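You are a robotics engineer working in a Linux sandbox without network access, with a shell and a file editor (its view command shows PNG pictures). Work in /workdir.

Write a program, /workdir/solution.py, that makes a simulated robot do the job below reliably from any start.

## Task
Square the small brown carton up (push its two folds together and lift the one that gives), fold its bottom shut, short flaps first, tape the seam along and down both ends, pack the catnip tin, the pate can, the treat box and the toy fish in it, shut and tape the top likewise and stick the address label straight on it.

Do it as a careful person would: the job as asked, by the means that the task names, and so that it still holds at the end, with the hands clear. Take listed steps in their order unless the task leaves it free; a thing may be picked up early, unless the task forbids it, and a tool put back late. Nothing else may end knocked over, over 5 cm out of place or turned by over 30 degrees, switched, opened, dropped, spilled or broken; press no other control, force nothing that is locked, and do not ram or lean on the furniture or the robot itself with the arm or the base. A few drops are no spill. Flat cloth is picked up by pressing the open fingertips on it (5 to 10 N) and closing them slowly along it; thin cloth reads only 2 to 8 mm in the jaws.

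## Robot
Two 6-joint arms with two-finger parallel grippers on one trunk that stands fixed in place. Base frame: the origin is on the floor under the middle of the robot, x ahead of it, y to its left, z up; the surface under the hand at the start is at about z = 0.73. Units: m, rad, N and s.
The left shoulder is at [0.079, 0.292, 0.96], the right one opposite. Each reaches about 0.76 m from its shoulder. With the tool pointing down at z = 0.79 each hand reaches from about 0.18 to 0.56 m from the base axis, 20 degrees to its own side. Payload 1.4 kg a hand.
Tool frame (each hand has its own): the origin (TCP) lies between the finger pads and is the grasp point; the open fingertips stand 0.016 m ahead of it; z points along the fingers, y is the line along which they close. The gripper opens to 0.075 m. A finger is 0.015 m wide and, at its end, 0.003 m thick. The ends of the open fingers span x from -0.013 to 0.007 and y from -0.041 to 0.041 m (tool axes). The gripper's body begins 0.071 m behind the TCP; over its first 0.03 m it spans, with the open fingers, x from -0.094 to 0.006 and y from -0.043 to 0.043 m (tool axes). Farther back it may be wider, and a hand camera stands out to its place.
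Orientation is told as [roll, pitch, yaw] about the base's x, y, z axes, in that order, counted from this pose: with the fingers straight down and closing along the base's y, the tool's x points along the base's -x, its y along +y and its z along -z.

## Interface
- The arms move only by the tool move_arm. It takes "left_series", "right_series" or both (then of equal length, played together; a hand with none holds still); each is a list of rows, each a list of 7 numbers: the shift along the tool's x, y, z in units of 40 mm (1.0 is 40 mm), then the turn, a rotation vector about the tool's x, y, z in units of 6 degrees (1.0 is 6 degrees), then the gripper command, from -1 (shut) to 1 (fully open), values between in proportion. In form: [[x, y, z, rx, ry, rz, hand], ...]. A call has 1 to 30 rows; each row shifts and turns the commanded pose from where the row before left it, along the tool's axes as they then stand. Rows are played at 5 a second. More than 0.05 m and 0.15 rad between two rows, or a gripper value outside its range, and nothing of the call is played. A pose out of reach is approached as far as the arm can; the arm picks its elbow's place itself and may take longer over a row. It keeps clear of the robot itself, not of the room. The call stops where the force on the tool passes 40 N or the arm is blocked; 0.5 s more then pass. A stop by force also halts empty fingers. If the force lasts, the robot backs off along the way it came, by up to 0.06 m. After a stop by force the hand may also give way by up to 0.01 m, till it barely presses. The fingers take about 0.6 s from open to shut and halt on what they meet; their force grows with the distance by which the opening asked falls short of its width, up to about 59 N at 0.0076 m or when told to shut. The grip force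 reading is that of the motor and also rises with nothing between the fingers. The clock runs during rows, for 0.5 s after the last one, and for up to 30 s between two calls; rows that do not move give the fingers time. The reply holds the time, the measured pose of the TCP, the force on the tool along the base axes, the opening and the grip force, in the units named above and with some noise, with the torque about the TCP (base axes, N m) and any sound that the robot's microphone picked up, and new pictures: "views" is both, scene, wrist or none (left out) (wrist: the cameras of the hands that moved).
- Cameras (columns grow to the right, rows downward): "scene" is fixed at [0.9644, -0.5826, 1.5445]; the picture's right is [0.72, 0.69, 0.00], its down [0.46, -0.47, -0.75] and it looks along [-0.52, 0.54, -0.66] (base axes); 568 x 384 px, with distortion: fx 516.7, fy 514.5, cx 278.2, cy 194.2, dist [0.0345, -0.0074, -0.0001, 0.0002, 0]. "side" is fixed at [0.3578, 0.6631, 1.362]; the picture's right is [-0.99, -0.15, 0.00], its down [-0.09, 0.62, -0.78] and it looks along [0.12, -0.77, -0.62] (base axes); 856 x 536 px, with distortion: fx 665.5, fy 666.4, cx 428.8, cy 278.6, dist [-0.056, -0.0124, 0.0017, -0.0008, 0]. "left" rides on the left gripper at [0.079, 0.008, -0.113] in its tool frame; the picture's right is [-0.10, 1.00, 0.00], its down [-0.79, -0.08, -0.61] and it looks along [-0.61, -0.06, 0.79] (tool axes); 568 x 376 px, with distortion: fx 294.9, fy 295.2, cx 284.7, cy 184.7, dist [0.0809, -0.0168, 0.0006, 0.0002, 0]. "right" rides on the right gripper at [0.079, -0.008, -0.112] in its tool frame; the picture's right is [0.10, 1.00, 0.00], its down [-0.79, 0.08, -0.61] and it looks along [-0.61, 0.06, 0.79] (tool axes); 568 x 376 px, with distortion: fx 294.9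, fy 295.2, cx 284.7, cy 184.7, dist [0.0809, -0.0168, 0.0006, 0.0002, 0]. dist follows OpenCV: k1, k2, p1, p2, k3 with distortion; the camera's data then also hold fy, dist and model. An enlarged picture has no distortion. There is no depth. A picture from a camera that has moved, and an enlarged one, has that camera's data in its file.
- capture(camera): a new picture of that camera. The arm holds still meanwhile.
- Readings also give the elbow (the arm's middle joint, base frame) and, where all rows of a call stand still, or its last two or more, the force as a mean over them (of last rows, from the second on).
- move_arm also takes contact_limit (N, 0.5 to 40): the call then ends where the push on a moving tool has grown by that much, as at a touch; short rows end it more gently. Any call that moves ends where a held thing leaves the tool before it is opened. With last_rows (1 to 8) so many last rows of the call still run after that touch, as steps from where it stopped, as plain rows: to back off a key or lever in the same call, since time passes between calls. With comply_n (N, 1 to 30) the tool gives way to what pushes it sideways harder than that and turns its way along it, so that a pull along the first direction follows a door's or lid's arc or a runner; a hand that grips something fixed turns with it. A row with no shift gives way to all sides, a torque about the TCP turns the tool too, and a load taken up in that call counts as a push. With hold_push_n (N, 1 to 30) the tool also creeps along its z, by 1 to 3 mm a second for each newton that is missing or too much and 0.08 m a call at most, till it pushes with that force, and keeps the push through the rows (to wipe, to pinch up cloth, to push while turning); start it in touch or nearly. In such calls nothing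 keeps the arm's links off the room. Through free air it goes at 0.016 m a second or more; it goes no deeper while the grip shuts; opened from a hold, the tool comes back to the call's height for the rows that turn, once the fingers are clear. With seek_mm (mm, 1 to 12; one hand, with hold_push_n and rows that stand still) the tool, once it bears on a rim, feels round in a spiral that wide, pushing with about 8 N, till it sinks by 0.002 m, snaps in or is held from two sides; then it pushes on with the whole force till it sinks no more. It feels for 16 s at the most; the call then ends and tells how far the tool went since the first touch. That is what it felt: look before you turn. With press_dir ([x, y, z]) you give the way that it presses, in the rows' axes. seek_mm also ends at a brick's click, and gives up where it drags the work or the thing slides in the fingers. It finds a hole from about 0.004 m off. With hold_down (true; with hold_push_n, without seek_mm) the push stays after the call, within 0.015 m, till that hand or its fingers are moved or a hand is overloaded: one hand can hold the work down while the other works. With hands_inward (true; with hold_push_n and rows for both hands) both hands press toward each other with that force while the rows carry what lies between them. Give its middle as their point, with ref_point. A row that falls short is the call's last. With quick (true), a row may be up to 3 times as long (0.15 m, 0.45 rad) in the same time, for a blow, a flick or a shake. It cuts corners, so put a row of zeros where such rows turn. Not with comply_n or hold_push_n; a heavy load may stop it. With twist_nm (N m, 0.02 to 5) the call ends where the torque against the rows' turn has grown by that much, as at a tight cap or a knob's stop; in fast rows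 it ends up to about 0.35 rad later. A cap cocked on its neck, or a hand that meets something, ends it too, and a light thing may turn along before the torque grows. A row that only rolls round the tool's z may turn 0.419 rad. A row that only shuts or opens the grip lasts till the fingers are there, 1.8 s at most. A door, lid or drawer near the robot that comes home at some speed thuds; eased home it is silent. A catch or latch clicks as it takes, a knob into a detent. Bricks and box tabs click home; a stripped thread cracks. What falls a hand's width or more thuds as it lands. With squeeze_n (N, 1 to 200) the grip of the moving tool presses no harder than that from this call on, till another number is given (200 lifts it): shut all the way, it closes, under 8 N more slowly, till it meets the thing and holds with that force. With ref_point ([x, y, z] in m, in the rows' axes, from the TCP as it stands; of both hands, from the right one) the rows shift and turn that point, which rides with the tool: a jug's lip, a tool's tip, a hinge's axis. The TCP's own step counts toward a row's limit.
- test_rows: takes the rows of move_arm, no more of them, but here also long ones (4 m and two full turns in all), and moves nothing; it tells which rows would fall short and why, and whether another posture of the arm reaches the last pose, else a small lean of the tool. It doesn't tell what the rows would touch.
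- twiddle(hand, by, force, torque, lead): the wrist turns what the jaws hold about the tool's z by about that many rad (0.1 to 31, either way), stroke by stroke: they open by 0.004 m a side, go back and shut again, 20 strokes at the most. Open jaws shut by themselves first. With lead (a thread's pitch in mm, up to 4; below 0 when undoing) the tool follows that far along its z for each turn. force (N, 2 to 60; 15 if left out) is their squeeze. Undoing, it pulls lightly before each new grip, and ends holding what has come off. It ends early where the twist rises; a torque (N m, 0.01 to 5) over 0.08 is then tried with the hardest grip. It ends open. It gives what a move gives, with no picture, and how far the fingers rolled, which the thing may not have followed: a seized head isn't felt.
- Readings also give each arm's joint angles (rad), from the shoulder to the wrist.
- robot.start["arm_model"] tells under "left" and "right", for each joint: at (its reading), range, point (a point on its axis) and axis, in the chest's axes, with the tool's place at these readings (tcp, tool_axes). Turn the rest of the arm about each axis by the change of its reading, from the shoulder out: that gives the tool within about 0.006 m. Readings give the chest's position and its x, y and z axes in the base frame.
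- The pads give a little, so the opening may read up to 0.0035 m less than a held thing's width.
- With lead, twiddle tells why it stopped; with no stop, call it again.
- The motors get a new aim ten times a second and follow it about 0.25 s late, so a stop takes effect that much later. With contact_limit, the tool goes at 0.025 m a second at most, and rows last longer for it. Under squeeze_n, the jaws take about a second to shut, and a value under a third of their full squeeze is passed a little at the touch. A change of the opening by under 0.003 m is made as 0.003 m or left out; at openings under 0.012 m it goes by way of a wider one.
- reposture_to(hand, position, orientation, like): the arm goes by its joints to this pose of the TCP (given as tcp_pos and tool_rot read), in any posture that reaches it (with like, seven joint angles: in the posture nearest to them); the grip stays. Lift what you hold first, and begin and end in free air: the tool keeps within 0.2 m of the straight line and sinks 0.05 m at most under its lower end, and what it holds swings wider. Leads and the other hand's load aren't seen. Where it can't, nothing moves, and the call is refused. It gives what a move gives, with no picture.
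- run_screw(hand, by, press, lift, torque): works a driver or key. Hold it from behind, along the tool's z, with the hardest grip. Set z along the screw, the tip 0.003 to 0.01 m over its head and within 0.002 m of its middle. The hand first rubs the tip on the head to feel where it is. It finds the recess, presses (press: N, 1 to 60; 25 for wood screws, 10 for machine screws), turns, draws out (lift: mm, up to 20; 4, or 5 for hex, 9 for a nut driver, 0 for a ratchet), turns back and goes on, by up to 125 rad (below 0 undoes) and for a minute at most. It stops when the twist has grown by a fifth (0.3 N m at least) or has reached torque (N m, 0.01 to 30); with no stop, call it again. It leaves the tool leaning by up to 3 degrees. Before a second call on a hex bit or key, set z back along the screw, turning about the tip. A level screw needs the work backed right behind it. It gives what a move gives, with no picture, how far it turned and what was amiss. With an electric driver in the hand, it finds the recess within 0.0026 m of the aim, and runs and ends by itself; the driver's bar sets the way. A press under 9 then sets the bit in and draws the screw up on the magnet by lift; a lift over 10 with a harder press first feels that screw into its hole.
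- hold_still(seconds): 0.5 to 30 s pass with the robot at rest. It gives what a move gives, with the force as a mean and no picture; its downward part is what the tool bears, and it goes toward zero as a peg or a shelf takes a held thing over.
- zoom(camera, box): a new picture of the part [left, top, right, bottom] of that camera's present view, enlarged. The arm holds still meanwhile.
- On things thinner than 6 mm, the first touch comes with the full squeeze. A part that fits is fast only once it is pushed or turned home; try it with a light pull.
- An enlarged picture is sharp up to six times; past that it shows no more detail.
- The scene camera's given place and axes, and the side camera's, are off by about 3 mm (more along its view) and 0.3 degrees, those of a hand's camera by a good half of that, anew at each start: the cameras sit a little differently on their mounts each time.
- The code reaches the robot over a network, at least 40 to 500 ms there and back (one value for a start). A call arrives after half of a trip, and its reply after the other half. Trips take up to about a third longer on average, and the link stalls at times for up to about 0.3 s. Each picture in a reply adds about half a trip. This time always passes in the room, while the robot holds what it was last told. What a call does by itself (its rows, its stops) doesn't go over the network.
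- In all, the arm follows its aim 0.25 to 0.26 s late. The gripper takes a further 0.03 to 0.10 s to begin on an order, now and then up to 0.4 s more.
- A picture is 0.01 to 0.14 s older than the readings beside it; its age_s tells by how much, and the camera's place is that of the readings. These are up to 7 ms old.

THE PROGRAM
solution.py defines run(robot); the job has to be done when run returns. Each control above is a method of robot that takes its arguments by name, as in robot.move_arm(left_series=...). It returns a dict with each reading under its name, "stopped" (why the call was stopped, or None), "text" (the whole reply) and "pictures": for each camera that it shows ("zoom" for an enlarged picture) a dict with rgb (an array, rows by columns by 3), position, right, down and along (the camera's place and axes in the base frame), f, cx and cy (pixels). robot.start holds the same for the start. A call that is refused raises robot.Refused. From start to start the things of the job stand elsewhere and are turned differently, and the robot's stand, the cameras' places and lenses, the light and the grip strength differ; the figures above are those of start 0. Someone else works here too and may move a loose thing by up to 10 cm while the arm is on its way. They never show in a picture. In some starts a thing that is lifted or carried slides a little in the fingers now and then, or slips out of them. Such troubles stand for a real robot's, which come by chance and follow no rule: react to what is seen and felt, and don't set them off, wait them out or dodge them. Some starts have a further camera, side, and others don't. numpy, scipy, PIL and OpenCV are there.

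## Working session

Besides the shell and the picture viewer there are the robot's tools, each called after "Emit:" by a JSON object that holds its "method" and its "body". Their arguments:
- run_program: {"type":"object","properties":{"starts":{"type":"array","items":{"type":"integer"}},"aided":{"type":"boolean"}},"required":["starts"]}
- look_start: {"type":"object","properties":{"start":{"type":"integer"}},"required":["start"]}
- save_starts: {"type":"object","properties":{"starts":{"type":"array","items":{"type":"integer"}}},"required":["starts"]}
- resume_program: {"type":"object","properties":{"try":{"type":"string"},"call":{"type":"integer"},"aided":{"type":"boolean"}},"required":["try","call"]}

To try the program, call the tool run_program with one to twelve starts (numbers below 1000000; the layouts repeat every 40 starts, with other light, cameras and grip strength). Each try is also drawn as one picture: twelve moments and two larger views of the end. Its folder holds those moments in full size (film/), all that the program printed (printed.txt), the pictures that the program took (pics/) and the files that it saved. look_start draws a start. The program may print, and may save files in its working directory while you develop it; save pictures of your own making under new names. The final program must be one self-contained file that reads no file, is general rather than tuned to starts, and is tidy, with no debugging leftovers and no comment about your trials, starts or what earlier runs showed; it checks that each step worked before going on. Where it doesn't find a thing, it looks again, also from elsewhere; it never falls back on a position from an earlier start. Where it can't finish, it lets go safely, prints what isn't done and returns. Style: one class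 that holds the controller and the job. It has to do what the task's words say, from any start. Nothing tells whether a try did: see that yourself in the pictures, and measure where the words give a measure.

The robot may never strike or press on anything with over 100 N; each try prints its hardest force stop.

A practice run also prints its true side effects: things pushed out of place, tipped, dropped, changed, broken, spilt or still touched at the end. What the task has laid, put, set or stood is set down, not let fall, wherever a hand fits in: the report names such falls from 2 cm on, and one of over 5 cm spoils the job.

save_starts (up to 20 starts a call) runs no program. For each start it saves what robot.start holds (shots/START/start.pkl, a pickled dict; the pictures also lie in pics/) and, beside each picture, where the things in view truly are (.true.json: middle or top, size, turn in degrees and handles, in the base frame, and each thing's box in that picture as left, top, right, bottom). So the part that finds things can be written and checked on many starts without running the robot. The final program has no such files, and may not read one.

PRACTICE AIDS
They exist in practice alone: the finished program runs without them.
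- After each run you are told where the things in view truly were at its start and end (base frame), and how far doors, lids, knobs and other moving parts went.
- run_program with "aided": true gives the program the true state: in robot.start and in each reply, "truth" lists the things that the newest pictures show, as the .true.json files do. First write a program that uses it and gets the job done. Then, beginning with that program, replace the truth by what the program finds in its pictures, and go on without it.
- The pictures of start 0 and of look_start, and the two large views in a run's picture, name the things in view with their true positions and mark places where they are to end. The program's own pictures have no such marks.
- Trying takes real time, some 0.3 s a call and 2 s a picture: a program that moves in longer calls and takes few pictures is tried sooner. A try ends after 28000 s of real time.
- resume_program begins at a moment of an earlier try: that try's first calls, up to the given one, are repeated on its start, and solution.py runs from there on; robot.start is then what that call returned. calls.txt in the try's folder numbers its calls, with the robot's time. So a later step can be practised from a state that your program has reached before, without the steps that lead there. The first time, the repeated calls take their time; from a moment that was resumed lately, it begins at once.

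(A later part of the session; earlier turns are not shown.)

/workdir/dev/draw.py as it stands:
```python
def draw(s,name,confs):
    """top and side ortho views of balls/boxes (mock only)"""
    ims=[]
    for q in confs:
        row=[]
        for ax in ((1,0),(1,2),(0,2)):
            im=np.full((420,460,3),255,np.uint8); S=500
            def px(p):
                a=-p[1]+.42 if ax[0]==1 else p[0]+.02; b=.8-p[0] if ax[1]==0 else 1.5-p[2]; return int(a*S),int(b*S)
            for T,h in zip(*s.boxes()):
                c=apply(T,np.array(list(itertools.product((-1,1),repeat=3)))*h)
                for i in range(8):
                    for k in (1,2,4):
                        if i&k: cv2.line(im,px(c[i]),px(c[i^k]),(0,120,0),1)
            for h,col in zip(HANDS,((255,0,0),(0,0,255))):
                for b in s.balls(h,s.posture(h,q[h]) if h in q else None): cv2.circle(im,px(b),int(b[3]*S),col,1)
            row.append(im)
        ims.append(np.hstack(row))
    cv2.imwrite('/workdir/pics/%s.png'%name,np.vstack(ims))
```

```bash
cd /workdir && wc -l src/* && cat build.py dev/f1.py
```

```text
   124 src/00_head.py
   308 src/10_geometry.py
    67 src/15_bodies.py
   102 src/20_pictures.py
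   232 src/25_matching.py
   167 src/50_control.py
   121 src/55_planning.py
    67 src/60_looking.py
   154 src/65_seeing.py
   243 src/70_goods.py
   572 src/75_carton.py
   187 src/80_tape.py
   105 src/85_label.py
    78 src/90_job.py
  2527 total
"""build.py [experiment.py [checkpoint.pkl]]: no argument builds the final program."""
import sys,glob,base64,zlib,pickle
src=''.join(open(f).read() for f in sorted(glob.glob('/workdir/src/*.py')))
if len(sys.argv)==1:
    src=''.join(l for l in src.splitlines(True) if not l.rstrip().endswith('#dev'))
else:
    st=''
    if len(sys.argv)>2:
        b=open(sys.argv[2],'rb').read(); st=base64.b64encode(zlib.compress(b)).decode(); print('resume at call',pickle.loads(b)['calls'])
    src+=open('/workdir/dev/devlib.py').read()+open('/workdir/dev/draw.py').read()+open(sys.argv[1]).read()+'\nSTATE=%r\n'%st
open('/workdir/solution.py','w').write(src); compile(src,'solution.py','exec')
def experiment(s):
    import time; t0=time.time()
    s.watch=(); s.step=getattr(s,'step',0)
    while s.step<min(len(s.steps()),LAST):
        f=s.steps()[s.step][1]; n=f.__name__
        if n=='turn_over': s.end='top'; s.carton_seen=not MOCK
        if MOCK: print(n)
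        f(); s.step+=1; s.mark('%d'%s.step); s.note('DONE',n,'real %.0f cpu %.0f'%(time.time()-t0,time.process_time()))
    s.watch=('address label','','red tape gun'); s.snap('done',s.things[CARTON][:3,3],.4)
LAST=99
def noisy(name,mean,sd):
    f=getattr(Packer,name)
    def g(s,*a):
        r=f(s,*a)
        if MOCK and NOISE:
            e=NOISE*RNG.normal(mean,sd); K=s.things[CARTON]; M=level(*(K[:2,3]+e[:2]/1000),0,np.radians(e[2]))@pose(-K[:3,3]*(1,1,0))
            for k in [n for n in SIZE if s.is_packed(n)]+[CARTON]: s.remember(k,M@s.things[k])
        return r
    setattr(Dev,name,g)
for a in (('drag_flat',(0,0,0),(9,10,4)),('push_folds',(0,-22,0),(5,7,2)),('tip_up',(-10,0,-2),(6,6,3)),('shift_carton',(0,0,0),(5,5,2)),('slide_carton',(0,0,0),(5,5,2)),('roll_over',(-5,0,0),(5,5,3)),
          ('fold_pair',(6,0,-1),(4,4,2)),('crease',(5,0,0),(3,3,2)),('spread_pair',(5,0,0),(4,4,2))): noisy(*a)
```

```bash
cd /workdir && cat src/00_head.py src/50_control.py src/55_planning.py
```

```text
"""Erect, tape, pack, close and label a small carton with two soft arms.

All places are in a frame fixed to the grid of the cutting mat; it is square to the base frame and
within a few millimetres of it. The grid also calibrates the arms and the cameras.
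"""
import contextlib
import itertools
import re

import cv2
import numpy as np
from scipy.optimize import least_squares, nnls
from scipy.spatial.distance import cdist
from scipy.spatial.transform import Rotation

LEFT, RIGHT = HANDS = ("left", "right")
SIGN = {LEFT: 1.0, RIGHT: -1.0}
OTHER = {LEFT: RIGHT, RIGHT: LEFT}
X, Y, Z = np.eye(3)
DOWN = np.diag([-1.0, 1.0, -1.0])

# Arm. The joints are azimuth, shoulder, elbow, wrist pitch, wrist yaw and roll.
UPPER_ARM, FOREARM, FOREARM_BEND, WRIST = 0.264, 0.25224, 0.24017, 0.074
WRIST_TO_TCP = np.array([0.0439, 0.0, 0.1663])
JOINT_LOW = np.array([-2.5, -1.53, 0.38, -1.5, -1.53, -2.05])
JOINT_HIGH = np.array([2.5, 2.05, 3.05, 1.53, 1.53, 2.05])
JOINT_REACH = np.array([0.5, 0.5, 0.4, 0.27, 0.2, 0.12])
MIRROR = {LEFT: np.ones(6), RIGHT: np.array([-1.0, 1, 1, 1, -1, -1])}
PARKED = np.array([0.32, -0.21, 1.32, 1.33, -0.89, -1.84])  # out of the way, with the camera on the work
EASY_MARGIN, EASY_GAP = 0.2, 0.02
STIFFNESS = np.array([80.0, 80.0, 80.0, 10.0, 10.0, 10.0])
FRICTION = np.array([0.0058, 0.005, 0.0025, 0.0095, 0.012, 0.011])  # rad of lag with no load
FRICTION_PER_NM = np.array([0.002, 0.0019, 0.0023, 0.006, 0.005, 0.005])
SAG = np.array([0.0, -0.0006, 0.0, -0.003, -0.0045, 0.0])
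BACKLASH = np.array([0.0031, 0.0015, 0.0012, 0.0013, 0.0008, 0.0012])
FLEX = np.array([0.0007, 0.0007, 0.0006, 0.008, 0.01, 0.01])
TWIST_LIMIT = 0.15  # the readings follow the arm's base error only up to this change of a joint
TIP, FULL_OPENING = 0.016, 0.075
LINK_RADIUS, LINK_BERTH = 0.042, 0.03
FINGER_BALLS = 0.001 * np.array([
    (-1, 1, 12, 4), (-3, 1, 1, 7), (-2, 4, -18, 8), (-13, 4, -20, 8), (-5, 9, -42, 11), (-26, 8, -47, 11),
    (-7, 19, -66, 14), (-45, 19, -67, 13), (-82, 18, -69, 11)])
BODY_BALLS = 0.001 * np.array([
    (-3, 43, -79, 13), (-3, -43, -79, 13), (-85, 43, -79, 13), (-85, -43, -79, 13), (-8, 0, -83, 15),
    (-80, 0, -92, 19), (-44, 35, -81, 13), (-44, -35, -81, 13),
    (-44, 0, -105, 33), (-44, 0, -138, 32), (-44, 0, -170, 33), (25, 5, -118, 9), (58, 7, -123, 9), (92, 9, -130, 18)])
HAND_BALLS, LINK_BALLS = 2 * len(FINGER_BALLS) + len(BODY_BALLS), 10
STAND = [((0, 0, 0.78), (0.16, 0.45, 0.085)), ((-0.04, 0, 1.2), (0.03, 0.03, 0.35)),  # boxes: middle and half size
         ((0.056, 0.3, 0.9), (0.05, 0.05, 0.13)), ((0.056, -0.3, 0.9), (0.05, 0.05, 0.13))]
SURVEY = np.array([  # postures of the left arm for looking over the bench; the right arm mirrors them
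    (-0.5, 0.7, 1.0, 1.4, 0.3, -0.4), (-0.3, 0.9, 0.6, 1.3, -0.5, -0.4), (-0.1, 0.0, 2.3, 0.3, -0.5, 0.5),
    (-0.2, -0.1, 2.4, 0.2, -0.2, 0.3), (-0.1, 0.5, 1.8, 0.1, -0.7, -0.8), (-0.1, 0.7, 1.4, 1.3, -1.1, -1.6),
    (0.3, 0.7, 1.5, 1.3, -1.0, -1.3), (0.2, 0.7, 1.3, 1.4, -0.4, -1.4), (-0.5, 0.9, 0.9, 1.4, 0.5, 1.5),
    (-0.4, 0.8, 0.9, 1.3, 0.2, 1.8), (-0.7, 0.2, 2.2, 0.6, 0.8, 1.6), (-0.7, 0.0, 2.5, 0.0, 0.5, 1.8)])
LOOKING_RANGE = (-1.0, -0.5, 0.6, 0.2, -1.2, -1.85), (1.0, 1.0, 2.6, 1.35, 1.2, 1.85)

# Bench.
MAT, GRID = 0.732, 0.05
WORK_CENTRE = np.array([0.45, 0.0, 0.85])

# Carton.
CARTON = "carton"
LENGTH, WIDTH, BOARD, FLAP, SLOT = 0.21, 0.15, 0.0035, 0.076, 0.002
LONG_HINGE, SHORT_HINGE = 0.0507, 0.047
FLAT, HALF_OPEN, SQUARE = 0.035, 0.55, np.pi / 2
LONG, SHORT = 0, 1
UPRIGHT, UPTURNED, ON_LONG_WALL, ON_SHORT_WALL = STANCES = range(4)
SPRING_BACK, SETTING = 0.59, 6  # a crease keeps this part of the angle at which it is held for so many seconds
FLAP_SQUEEZE = 25
FOLD_OPENING = {LEFT: 0.0, RIGHT: 0.0093}
FOLD_FORCE = (0.21, 0.35, 0.52, 0.79, 1.05, 1.31, 1.57, 1.83), (18, 15, 12, 9, 7, 6, 5, 4)  # by the walls' angle
# Where the arms like to have the carton for each step: a spot, and headings of its length.
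SQUARING_PLACE = (0.44, 0.03), (-1.57, -1.37, -1.77, -2.0)
CREASING_PLACE = (0.4, 0.0), (1.57, 1.37, 1.77)
TAPING_PLACE = (0.4, 0.05), (0.4, 0.55, 0.28)
PACKING_PLACE = (0.41, -0.02), (-0.9, -0.75, -1.05, -0.55)

# Goods, each in a frame at the middle of its foot with x along its length.
TIN, CAN, BOX, FISH = "catnip tin", "pate can", "treat box", "toy fish"
SIZE = {TIN: (0.048, 0.048, 0.036), CAN: (0.053, 0.053, 0.03), BOX: (0.075, 0.045, 0.032), FISH: (0.074, 0.034, 0.022)}
# Their places along and across the carton leave the short flaps room to be creased. Then come the way that each
# slides up to its neighbour, and the tool's tilt.
STOWAGE = {FISH: (0.053, -0.031, 0, 0.3), BOX: (-0.016, -0.031, 0.013, 0.15),
           TIN: (-0.025, 0.032, 0.003, 0.15), CAN: (0.028, 0.032, -0.011, 0.15)}
PACKING_LEAN, SPREADING = 0.22, (-0.25, -0.55, -0.85, -1.1)
ROUND = TIN, CAN
SOFT_SQUEEZE, HOVER = 10, 0.06

# Tape gun, in a frame at the middle of its handle with x toward the roller and z along the roll's axis.
GUN = "tape gun"
ROLL, ROLLER, ROLLER_RADIUS = np.array([0.13, 0.027, 0]), np.array([0.234, -0.033, 0]), 0.012
GUN_BALANCE, GUN_HEIGHT = np.array([0.108, 0.015, 0]), 0.029
GUN_GRIPS = [(False, tilt) for tilt in (0.3, 0.15, 0.45, 0, -0.2)] + [(True, tilt) for tilt in (0, -0.3, 0.3)]
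GUN_BALLS = 0.001 * np.array([(-45, 0, 0, 17), (-15, 0, 0, 17), (110, 7, 0, 34), (150, 7, 0, 34), (110, 47, 0, 34),
                              (150, 47, 0, 34), (195, -5, 0, 28), (232, -25, 14, 20), (232, -25, -14, 20)])

# The seam's frame lies on the middle of the closed end. The roller's way is counted from there.
SEAM = np.array([[1, 0, 0, 0], [0, 1, 0, 0], [0, 0, 1, LONG_HINGE + BOARD / 2], [0, 0, 0, 1]])
SEAM_END = LENGTH / 2 + BOARD
HANDOVER, CORNER, TAPE_RUN = -0.05, SEAM_END + ROLLER_RADIUS * SQUARE / 2, 0.177
ROUND_CORNER = np.array([-0.03, -0.02, -0.008, 0.008, 0.02, 0.028, 0.04])  # stations, and the roller's forces there
ROLLER_PRESS, ROLLER_DRIVE = (5.5, 4.5, 1, 0.3, 2.5, 5.5, 5.5), (0, 0, 0.5, 1.5, 1.5, 1, 0.5)

LABEL, FEEDER, CARD = "address label", "label feeder", "instruction card"
WEIGHT = {TIN: 0.3, CAN: 0.8, BOX: 0.4, FISH: 0.1, GUN: 4.0, LABEL: 0.0}
LABEL_ASIDE, LABEL_DRAW, LABEL_HOLDS = 0.03, 0.045, ((0.043, 0), (0.015, 0), (-0.012, 0))
HELD_BALLS = {GUN: GUN_BALLS, LABEL: np.array([(x, y, -0.01 - x / 3, 0.02) for x in (0, 0.04) for y in (-0.02, 0.02)])}
GRIPPED = {GUN: 0.022, LABEL: 0.0, **{name: size[1] for name, size in SIZE.items()}}
PARTS = {  # boxes that cover a thing: middle and half size
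    **{name: [((0, 0, size[2] / 2), np.divide(size, 2))] for name, size in SIZE.items()},
    GUN: [((0.005, 0, 0), (0.065, 0.011, 0.015)), (ROLL, (0.053, 0.053, 0.029)), ((0.218, -0.015, 0), (0.033, 0.03, 0.029))],
    LABEL: [((0, 0, 0), (0.057, 0.038, 0.001))],
    FEEDER: [((0, 0, 0.037), (0.059, 0.06, 0.037))],
    CARD: [((0.015 + 0.03 * step, 0, 0.03 + 0.06 * step), (0.015, 0.21, 0.03)) for step in range(5)]}
ON_FEEDER = np.array([[1, 0, 0, -0.025], [0, 1, 0, 0], [0, 0, 1, 0.075], [0, 0, 0, 1]])

# Pictures. A colour's shades are ranges of hue and saturation and a least value, once the mat has its usual tint.
DIRECTIONS, MAT_TINT = 12, np.array([0.72, 1.0, 0.885])
GLIMPSED, RECOGNISED, CERTAIN = 0.38, 0.46, 0.61
COLOURS = {"board": [((15, 70), (0.15, 0.9), 0)], "tape": [((18, 45), (0.52, 1), 0)], "red": [((-15, 15), (0.4, 1), 0)],
           "orange": [((12, 29), (0.72, 1), 0), ((12, 31), (0.53, 1), 140), ((12, 45), (0.58, 1), 215)],
           "cyan": [((173, 200), (0.4, 1), 0)], "purple": [((205, 340), (0.1, 1), 0)],
           "green": [((55, 142), (0.12, 1), 0)], "steel": [((0, 360), (0, 0.2), 60)],
           "white": [((0, 360), (0, 0.2), 130)], "slate": [((0, 360), (0, 0.22), 0)]}


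class Packer:
    """The controller of both arms and the job that they do."""

    def __init__(self, robot):
        self.robot = robot
        self.reply = robot.start
        self.command = {h: read_pose(self.reply, h) for h in HANDS}
        self.goal = {h: joints_for(h, self.command[h]) for h in HANDS}
        self.opening = {h: FULL_OPENING for h in HANDS}
        self.drift = {h: np.zeros(6) for h in HANDS}  # the way each joint last moved, -1 to 1
        self.trim = {h: np.zeros(6) for h in HANDS}
        self.push = {}  # by hand: a force to exert, and its place in the tool's frame
        self.carried = {}  # by hand: a thing's name, and the tool's pose in that thing's frame
        self.errors = {h: np.zeros(16) for h in HANDS}
        self.mount = {h: inverse(self.command[h]) @ stated_pose(self.reply["pictures"][h]) for h in HANDS}
        self.tint, self.lens, self.pictures = dict.fromkeys(HANDS), {}, []
        self.things, self.mislaid = {}, []
        self.solids = {"table": [(pose((0.7, 0, MAT - 0.02)), vec(0.55, 1, 0.02))],
                       "stand": [(pose(middle), vec(*half)) for middle, half in STAND]}
        self.front, self.side = 0.15, 0.6  # the mat's near and left edges
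        self.shear, self.flaps = FLAT, np.zeros((2, 4))
        self.carton_seen = self.taped = self.label_laid = self.label_pressed = False
        self.gun_home = self.gun_rest = self.label_hold = None

    # ------------------------------------------------------------ where the hands are

    def effort(self, hand, q):
        """Joint torques for what the hand carries and pushes."""
        forces = [self.push[hand]] if hand in self.push else []
        if hand in self.carried:
            name, grasp = self.carried[hand]
            forces.append((WEIGHT[name] * Z, apply(inverse(grasp), GUN_BALANCE * (name == GUN))))
        return sum((force @ jacobian(hand, q, point)[:3] for force, point in forces), np.zeros(6))

    def joints(self, hand):
        q = joints_for(hand, read_pose(self.reply, hand))
        return q - BACKLASH * self.drift[hand] - FLEX * self.effort(hand, q)

    def here(self, hand):
        """Where the tool truly is."""
        return true_pose(hand, self.joints(hand), self.errors[hand])

    def aim(self, hand):
        """Where the tool was last sent."""
        return true_pose(hand, self.goal[hand], self.errors[hand])

    def solve(self, hand, T):
        return true_joints(hand, T, self.errors[hand])

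    # ------------------------------------------------------------ moving

    def order(self, hand, q):
        """The pose to command so that the joints come to rest at q."""
        q = np.clip(q + max(JOINT_LOW[2] - q[2], 0) * vec(0, -0.5, 1, -0.5, 0, 0), JOINT_LOW, JOINT_HIGH)
        step = q - self.goal[hand]
        drift = np.clip(self.drift[hand] + step / 0.004, -1, 1)
        self.trim[hand] = self.trim[hand] * np.exp(-abs(step) / 0.3 - abs(drift - self.drift[hand]))
        self.goal[hand], self.drift[hand] = q, drift
        weight, effort = own_weight(hand, q), self.effort(hand, q)
        friction = FRICTION + FRICTION_PER_NM * abs(weight) + BACKLASH
        lead = SAG * weight + effort * (1 / STIFFNESS + FLEX) + 0.9 * friction * drift + self.trim[hand]
        return chain(hand, np.clip(q + lead, JOINT_LOW, JOINT_HIGH))[0]

    def send(self, tracks, again=3, **options):
        """Play joint tracks of equal length, one entry a row.

        A call also ends at a mere jolt, or when something slides between the jaws. The rest is then played,
        unless a hand is off its way or has lost what it held, and the reason of the stop is returned.
        """
        require(min(joint_margin(q) for track in tracks.values() for q in track) > -0.3, "a pose is out of reach")
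        self.carton_seen = False
        rows, entry_of_row = {h: [] for h in tracks}, []
        for index, entries in enumerate(zip(*tracks.values())):
            orders = {h: self.order(h, q) for h, q in zip(tracks, entries)}
            parts = 1 + int(max(max(np.divide(apart(self.command[h], T), (0.048, 0.145))) for h, T in orders.items()))
            entry_of_row += [index] * parts
            for hand, T in orders.items():
                begin = self.command[hand]
                for part in range(1, parts + 1):
                    reached = blend(begin, T, part / parts)
                    step = inverse(self.command[hand]) @ reached
                    grip = -1 if hand in self.carried else np.clip(2 * self.opening[hand] / FULL_OPENING - 1, -1, 1)
                    rows[hand].append(np.r_[step[:3, 3] / 0.04, rotvec(step[:3, :3]) / np.radians(6), grip].tolist())
                    self.command[hand] = reached
        for first in range(0, len(entry_of_row), 30):
            self.reply = self.robot.move_arm(**{h + "_series": r[first:first + 30] for h, r in rows.items()}, **options)
            stop = self.reply["stopped"] or "".join(re.findall("out of reach.*", self.reply["text"]))
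            if not stop:
                continue
            tracks = {h: tracks.get(h, [self.goal[h]] * (entry_of_row[-1] + 1)) for h in HANDS}
            self.take_up(anchored="now the measured one" in stop)
            row = re.search(r"row (\d+)", stop)
            index = entry_of_row[min(first + int(row[1]), len(entry_of_row)) - 1] if row else -1
            astray = max(apart(self.here(h), true_pose(h, tracks[h][index], self.errors[h]))[0] for h in HANDS)
            require(again and (astray < 0.03 or "left the tool" in stop), f"a move did not finish: {stop}")
            for hand in list(self.carried):
                self.reply = self.robot.hold_still(seconds=1)
                self.check_hold(hand)
            return self.send({h: [*track[index:], track[-1]] for h, track in tracks.items()}, again - 1, **options) or stop

    def take_up(self, anchored):
        """Go on from where a stopped call has left both hands."""
        for hand in HANDS:
            self.drift[hand], self.trim[hand] = np.zeros(6), np.zeros(6)
            self.command[hand], self.goal[hand] = read_pose(self.reply, hand), self.joints(hand)
            if not anchored:
                with contextlib.suppress(self.robot.Refused):
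                    self.robot.reposture_to(hand=hand, position=self.reply[hand + "_tcp_pos"],
                                            orientation=self.reply[hand + "_tool_rot"])

    def move(self, speed=0.12, **paths):
        """Take each named hand in straight lines through a pose or a list of poses, in step."""
        paths = {h: [self.aim(h)] + (p if isinstance(p, list) else [p]) for h, p in paths.items()}
        tracks = {h: [] for h in paths}
        for leg in range(len(next(iter(paths.values()))) - 1):
            length = max(max(np.multiply(apart(p[leg], p[leg + 1]), (1, 0.25))) for p in paths.values())
            count = max(1, int(np.ceil(length / (0.2 * speed) - 0.01)))
            for hand, p in paths.items():
                tracks[hand] += [self.solve(hand, blend(p[leg], p[leg + 1], (i + 1) / count)) for i in range(count)]
        return self.send(tracks)

    def turn_joints(self, **ends):
        count = 2 + int(max(np.max(abs(q - self.goal[h])) for h, q in ends.items()) / 0.1)
        self.send({h: np.linspace(self.goal[h], q, count + 1)[1:] for h, q in ends.items()})

    def stay(self, *hands, rows=1, **options):
        """Give the hands time, and their present push and opening."""
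        self.send({h: [self.goal[h]] * rows for h in hands}, **options)

    def settle(self, *hands, point=TIP * Z, within=0.0015, tries=4):
        """Work off what friction has left between a point of each tool and its aim.

        Joints go on in their last direction where that will do, as turning one back is less exact.
        """
        scale = vec(1, 1, 1, 0.07, 0.07, 0.07)
        for _ in range(tries):
            late = []
            for hand in hands:
                here, aim, q = self.here(hand), self.aim(hand), self.joints(hand)
                error = scale * np.r_[apply(aim, point) - apply(here, point), rotvec(aim[:3, :3] @ here[:3, :3].T)]
                if np.linalg.norm(error) < within:
                    continue
                way = np.where(self.drift[hand] < 0, -1.0, 1.0)
                J = scale[:, None] * jacobian(hand, q, point) * way
                steps = nnls(np.vstack([np.c_[J, -J], np.diag([0.03] * 6 + [0.12] * 6)]), np.r_[error, np.zeros(12)])[0]
                onward, back = np.minimum(steps[:6], 0.04), np.minimum(steps[6:], 0.04)
                turned = back > 0.0025
                self.trim[hand] = np.where(turned, q - self.goal[hand] - way * back, self.trim[hand] + way * onward)
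                self.drift[hand] = np.where(turned, -way, np.where(onward > 0.001, way, self.drift[hand]))
                late.append(hand)
            if not late:
                return
            self.stay(*late)

    def grip(self, squeeze=200, **openings):
        """Set the jaws of each named hand and give them time."""
        self.opening.update(openings)
        self.stay(*openings, rows=2, squeeze_n=squeeze)

    def jaws(self, hand):
        return self.reply[hand + "_opening"]

    def lag(self, hand):
        """From where the fingertips are to where they were sent."""
        return apply(self.aim(hand), TIP * Z) - apply(self.here(hand), TIP * Z)

    # ------------------------------------------------------------ choosing poses and ways

    def posture(self, hand, T):
        """Joint angles for a pose, good enough for planning. Near full stretch they have to be exact."""
        errors = self.errors[hand]
        q = joints_for(hand, shifted(T, -errors[6:9] - errors[12:15])) - errors[:6]
        return self.solve(hand, T) if q[2] < 1.1 and joint_margin(q) > 0 else q

    def held_balls(self, hand):
        if hand not in self.carried:
            return np.zeros((0, 4))
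        name, grasp = self.carried[hand]
        if name in HELD_BALLS:
            return placed(inverse(grasp), HELD_BALLS[name])
        middle, half = PARTS[name][0]
        return placed(inverse(grasp), outline(2 * half[0], 2 * half[1], middle[2] - half[2]))

    def balls(self, hand, q=None):
        errors = self.errors[hand]
        opening = GRIPPED[self.carried[hand][0]] if hand in self.carried else self.opening[hand]
        carried = np.vstack([hand_balls(hand, opening), self.held_balls(hand)])
        balls = arm_balls(hand, (self.goal[hand] if q is None else q) + errors[:6], carried)
        return balls + np.r_[errors[6:9] + errors[12:15], 0]

    def boxes(self, *but, also=()):
        """Everything that is in the way, the table first."""
        return stacked([box for name, boxes in self.solids.items() if name not in but for box in boxes] + list(also))

    def ease(self, hand, poses, boxes, arms=(), least=-np.inf):
        """1 where the joints and the arm have all the room they need in these poses, under 0 where they have none.

        The fingertips and what they hold may touch the table. The reckoning is cut short once it is under `least`.
        """
        postures = [self.posture(hand, T) for T in poses]
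        offsets = self.errors[hand][:6] * (0, 0, 0, 1, 1, 1)
        ease = min(1, min(joint_margin(q + offset) for q in postures for offset in (0, offsets)) / EASY_MARGIN)
        for q in postures:
            if ease <= least:
                break
            balls = self.balls(hand, q)
            gaps = ball_gaps(balls, boxes)
            gaps[0, :12] += np.repeat((1, 0.018, 0.008), 4)
            gaps[0, HAND_BALLS:-LINK_BALLS] = 1
            ease = min(ease, min([gaps.min()] + [gap_between(balls, arm) for arm in arms]) / EASY_GAP)
        return ease

    @staticmethod
    def best(rate, *choices, enough=0.97):
        """The best rating and the picks that give it, one from each list; the first that are good `enough` will do."""
        top, chosen = -np.inf, None
        for picks in itertools.product(*choices):
            rating = rate(top + 0.02, *picks)
            if rating > top + 0.02:
                top, chosen = rating, picks
            if top >= enough:
                break
        return top, chosen

    def pick(self, hand, plan, *choices, but=(), also=(), enough=0.97):
        """The choices for which `plan` gives the easiest poses."""
        boxes = self.boxes(*but, also=also)
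        ease, picks = self.best(lambda least, *p: self.ease(hand, plan(*p), boxes, least=least), *choices, enough=enough)
        self.note("pick", hand, round(ease, 2), picks)  #dev
        require(ease >= 0, f"the {hand} arm has no room for its next move")
        return picks

    def way_room(self, hand, stops, boxes, arm, least):
        """By how much an arm has more room than it needs on its way through these postures."""
        legs = [np.linspace(a, b, 1 + int(abs(b - a) @ JOINT_REACH / 0.015), endpoint=False) for a, b in zip(stops, stops[1:])]
        way = np.vstack(legs + [stops[-1]])

        def gap(q):
            balls = self.balls(hand, q)
            return min(ball_gaps(balls, boxes).min(), gap_between(balls, arm))

        count = np.arange(len(way))
        needs = np.minimum(np.minimum(gap(way[0]) + 0.002 * count, gap(way[-1]) + 0.002 * count[::-1]) - 0.004, 0.025)
        room = np.inf
        for i in np.argsort(count % 4, kind="stable"):
            room = min(room, gap(way[i]) - needs[i])
            if room <= least:
                break
        return room

    def route(self, hand, end):
        """The shortest way of an arm to a posture round whatever is in the way: its spare room, and its stops."""
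        begin, boxes, arm = self.goal[hand], self.boxes(), self.balls(OTHER[hand])
        lifts = [lift * vec(0, -1, 0, 0, 0, 0) for lift in (0, 0.15, 0.3, 0.5, 0.8)]
        detours = np.random.default_rng(0).normal(vec(0, -0.3, 0, 0, 0, 0), 0.4, (200, 6))
        ways = [[begin + a, end + b] for a in lifts for b in lifts] + [[(begin + end) / 2 + d] for d in detours[:100]]
        ways += [[begin + a / 2, end + b / 2] for a, b in zip(detours, detours[::-1])]
        ways = [np.array([begin, *np.clip(way, JOINT_LOW, JOINT_HIGH), end]) for way in ways]
        ways = [stops for stops in ways if min(map(joint_margin, stops[1:-1])) > -0.01]
        most, chosen = -np.inf, None
        for stops in sorted(ways, key=lambda stops: np.linalg.norm(np.diff(stops, axis=0) * JOINT_REACH, axis=1).sum()):
            room = self.way_room(hand, stops, boxes, arm, most)
            if room > most:
                most, chosen = room, stops
            if most >= 0:
                break
        return most, chosen

    def travel(self, hand, end):
        room, stops = self.route(hand, end)
        if room < 0: self.note("travel", hand, "room", room)  #dev
        require(room > -0.02, f"the {hand} arm finds no free way")
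        legs = [np.linspace(a, b, 2 + int(abs(b - a).max() / 0.1))[1:] for a, b in zip(stops, stops[1:])]
        self.send({hand: np.vstack(legs)})

    def reach(self, hand, T, within=0.004):
        self.travel(hand, self.solve(hand, T))
        self.settle(hand, within=within, tries=3)

    def park(self, *hands):
        """Take arms out of the way; one that is boxed in by the other goes second."""
        away = [hand for hand in hands if not np.allclose(self.goal[hand], PARKED * MIRROR[hand])]
        if len(away) == 2 and self.route(away[0], PARKED * MIRROR[away[0]])[0] < 0:
            away.sort(key=lambda hand: -self.route(hand, PARKED * MIRROR[hand])[0])
        for hand in away:
            self.travel(hand, PARKED * MIRROR[hand])
```

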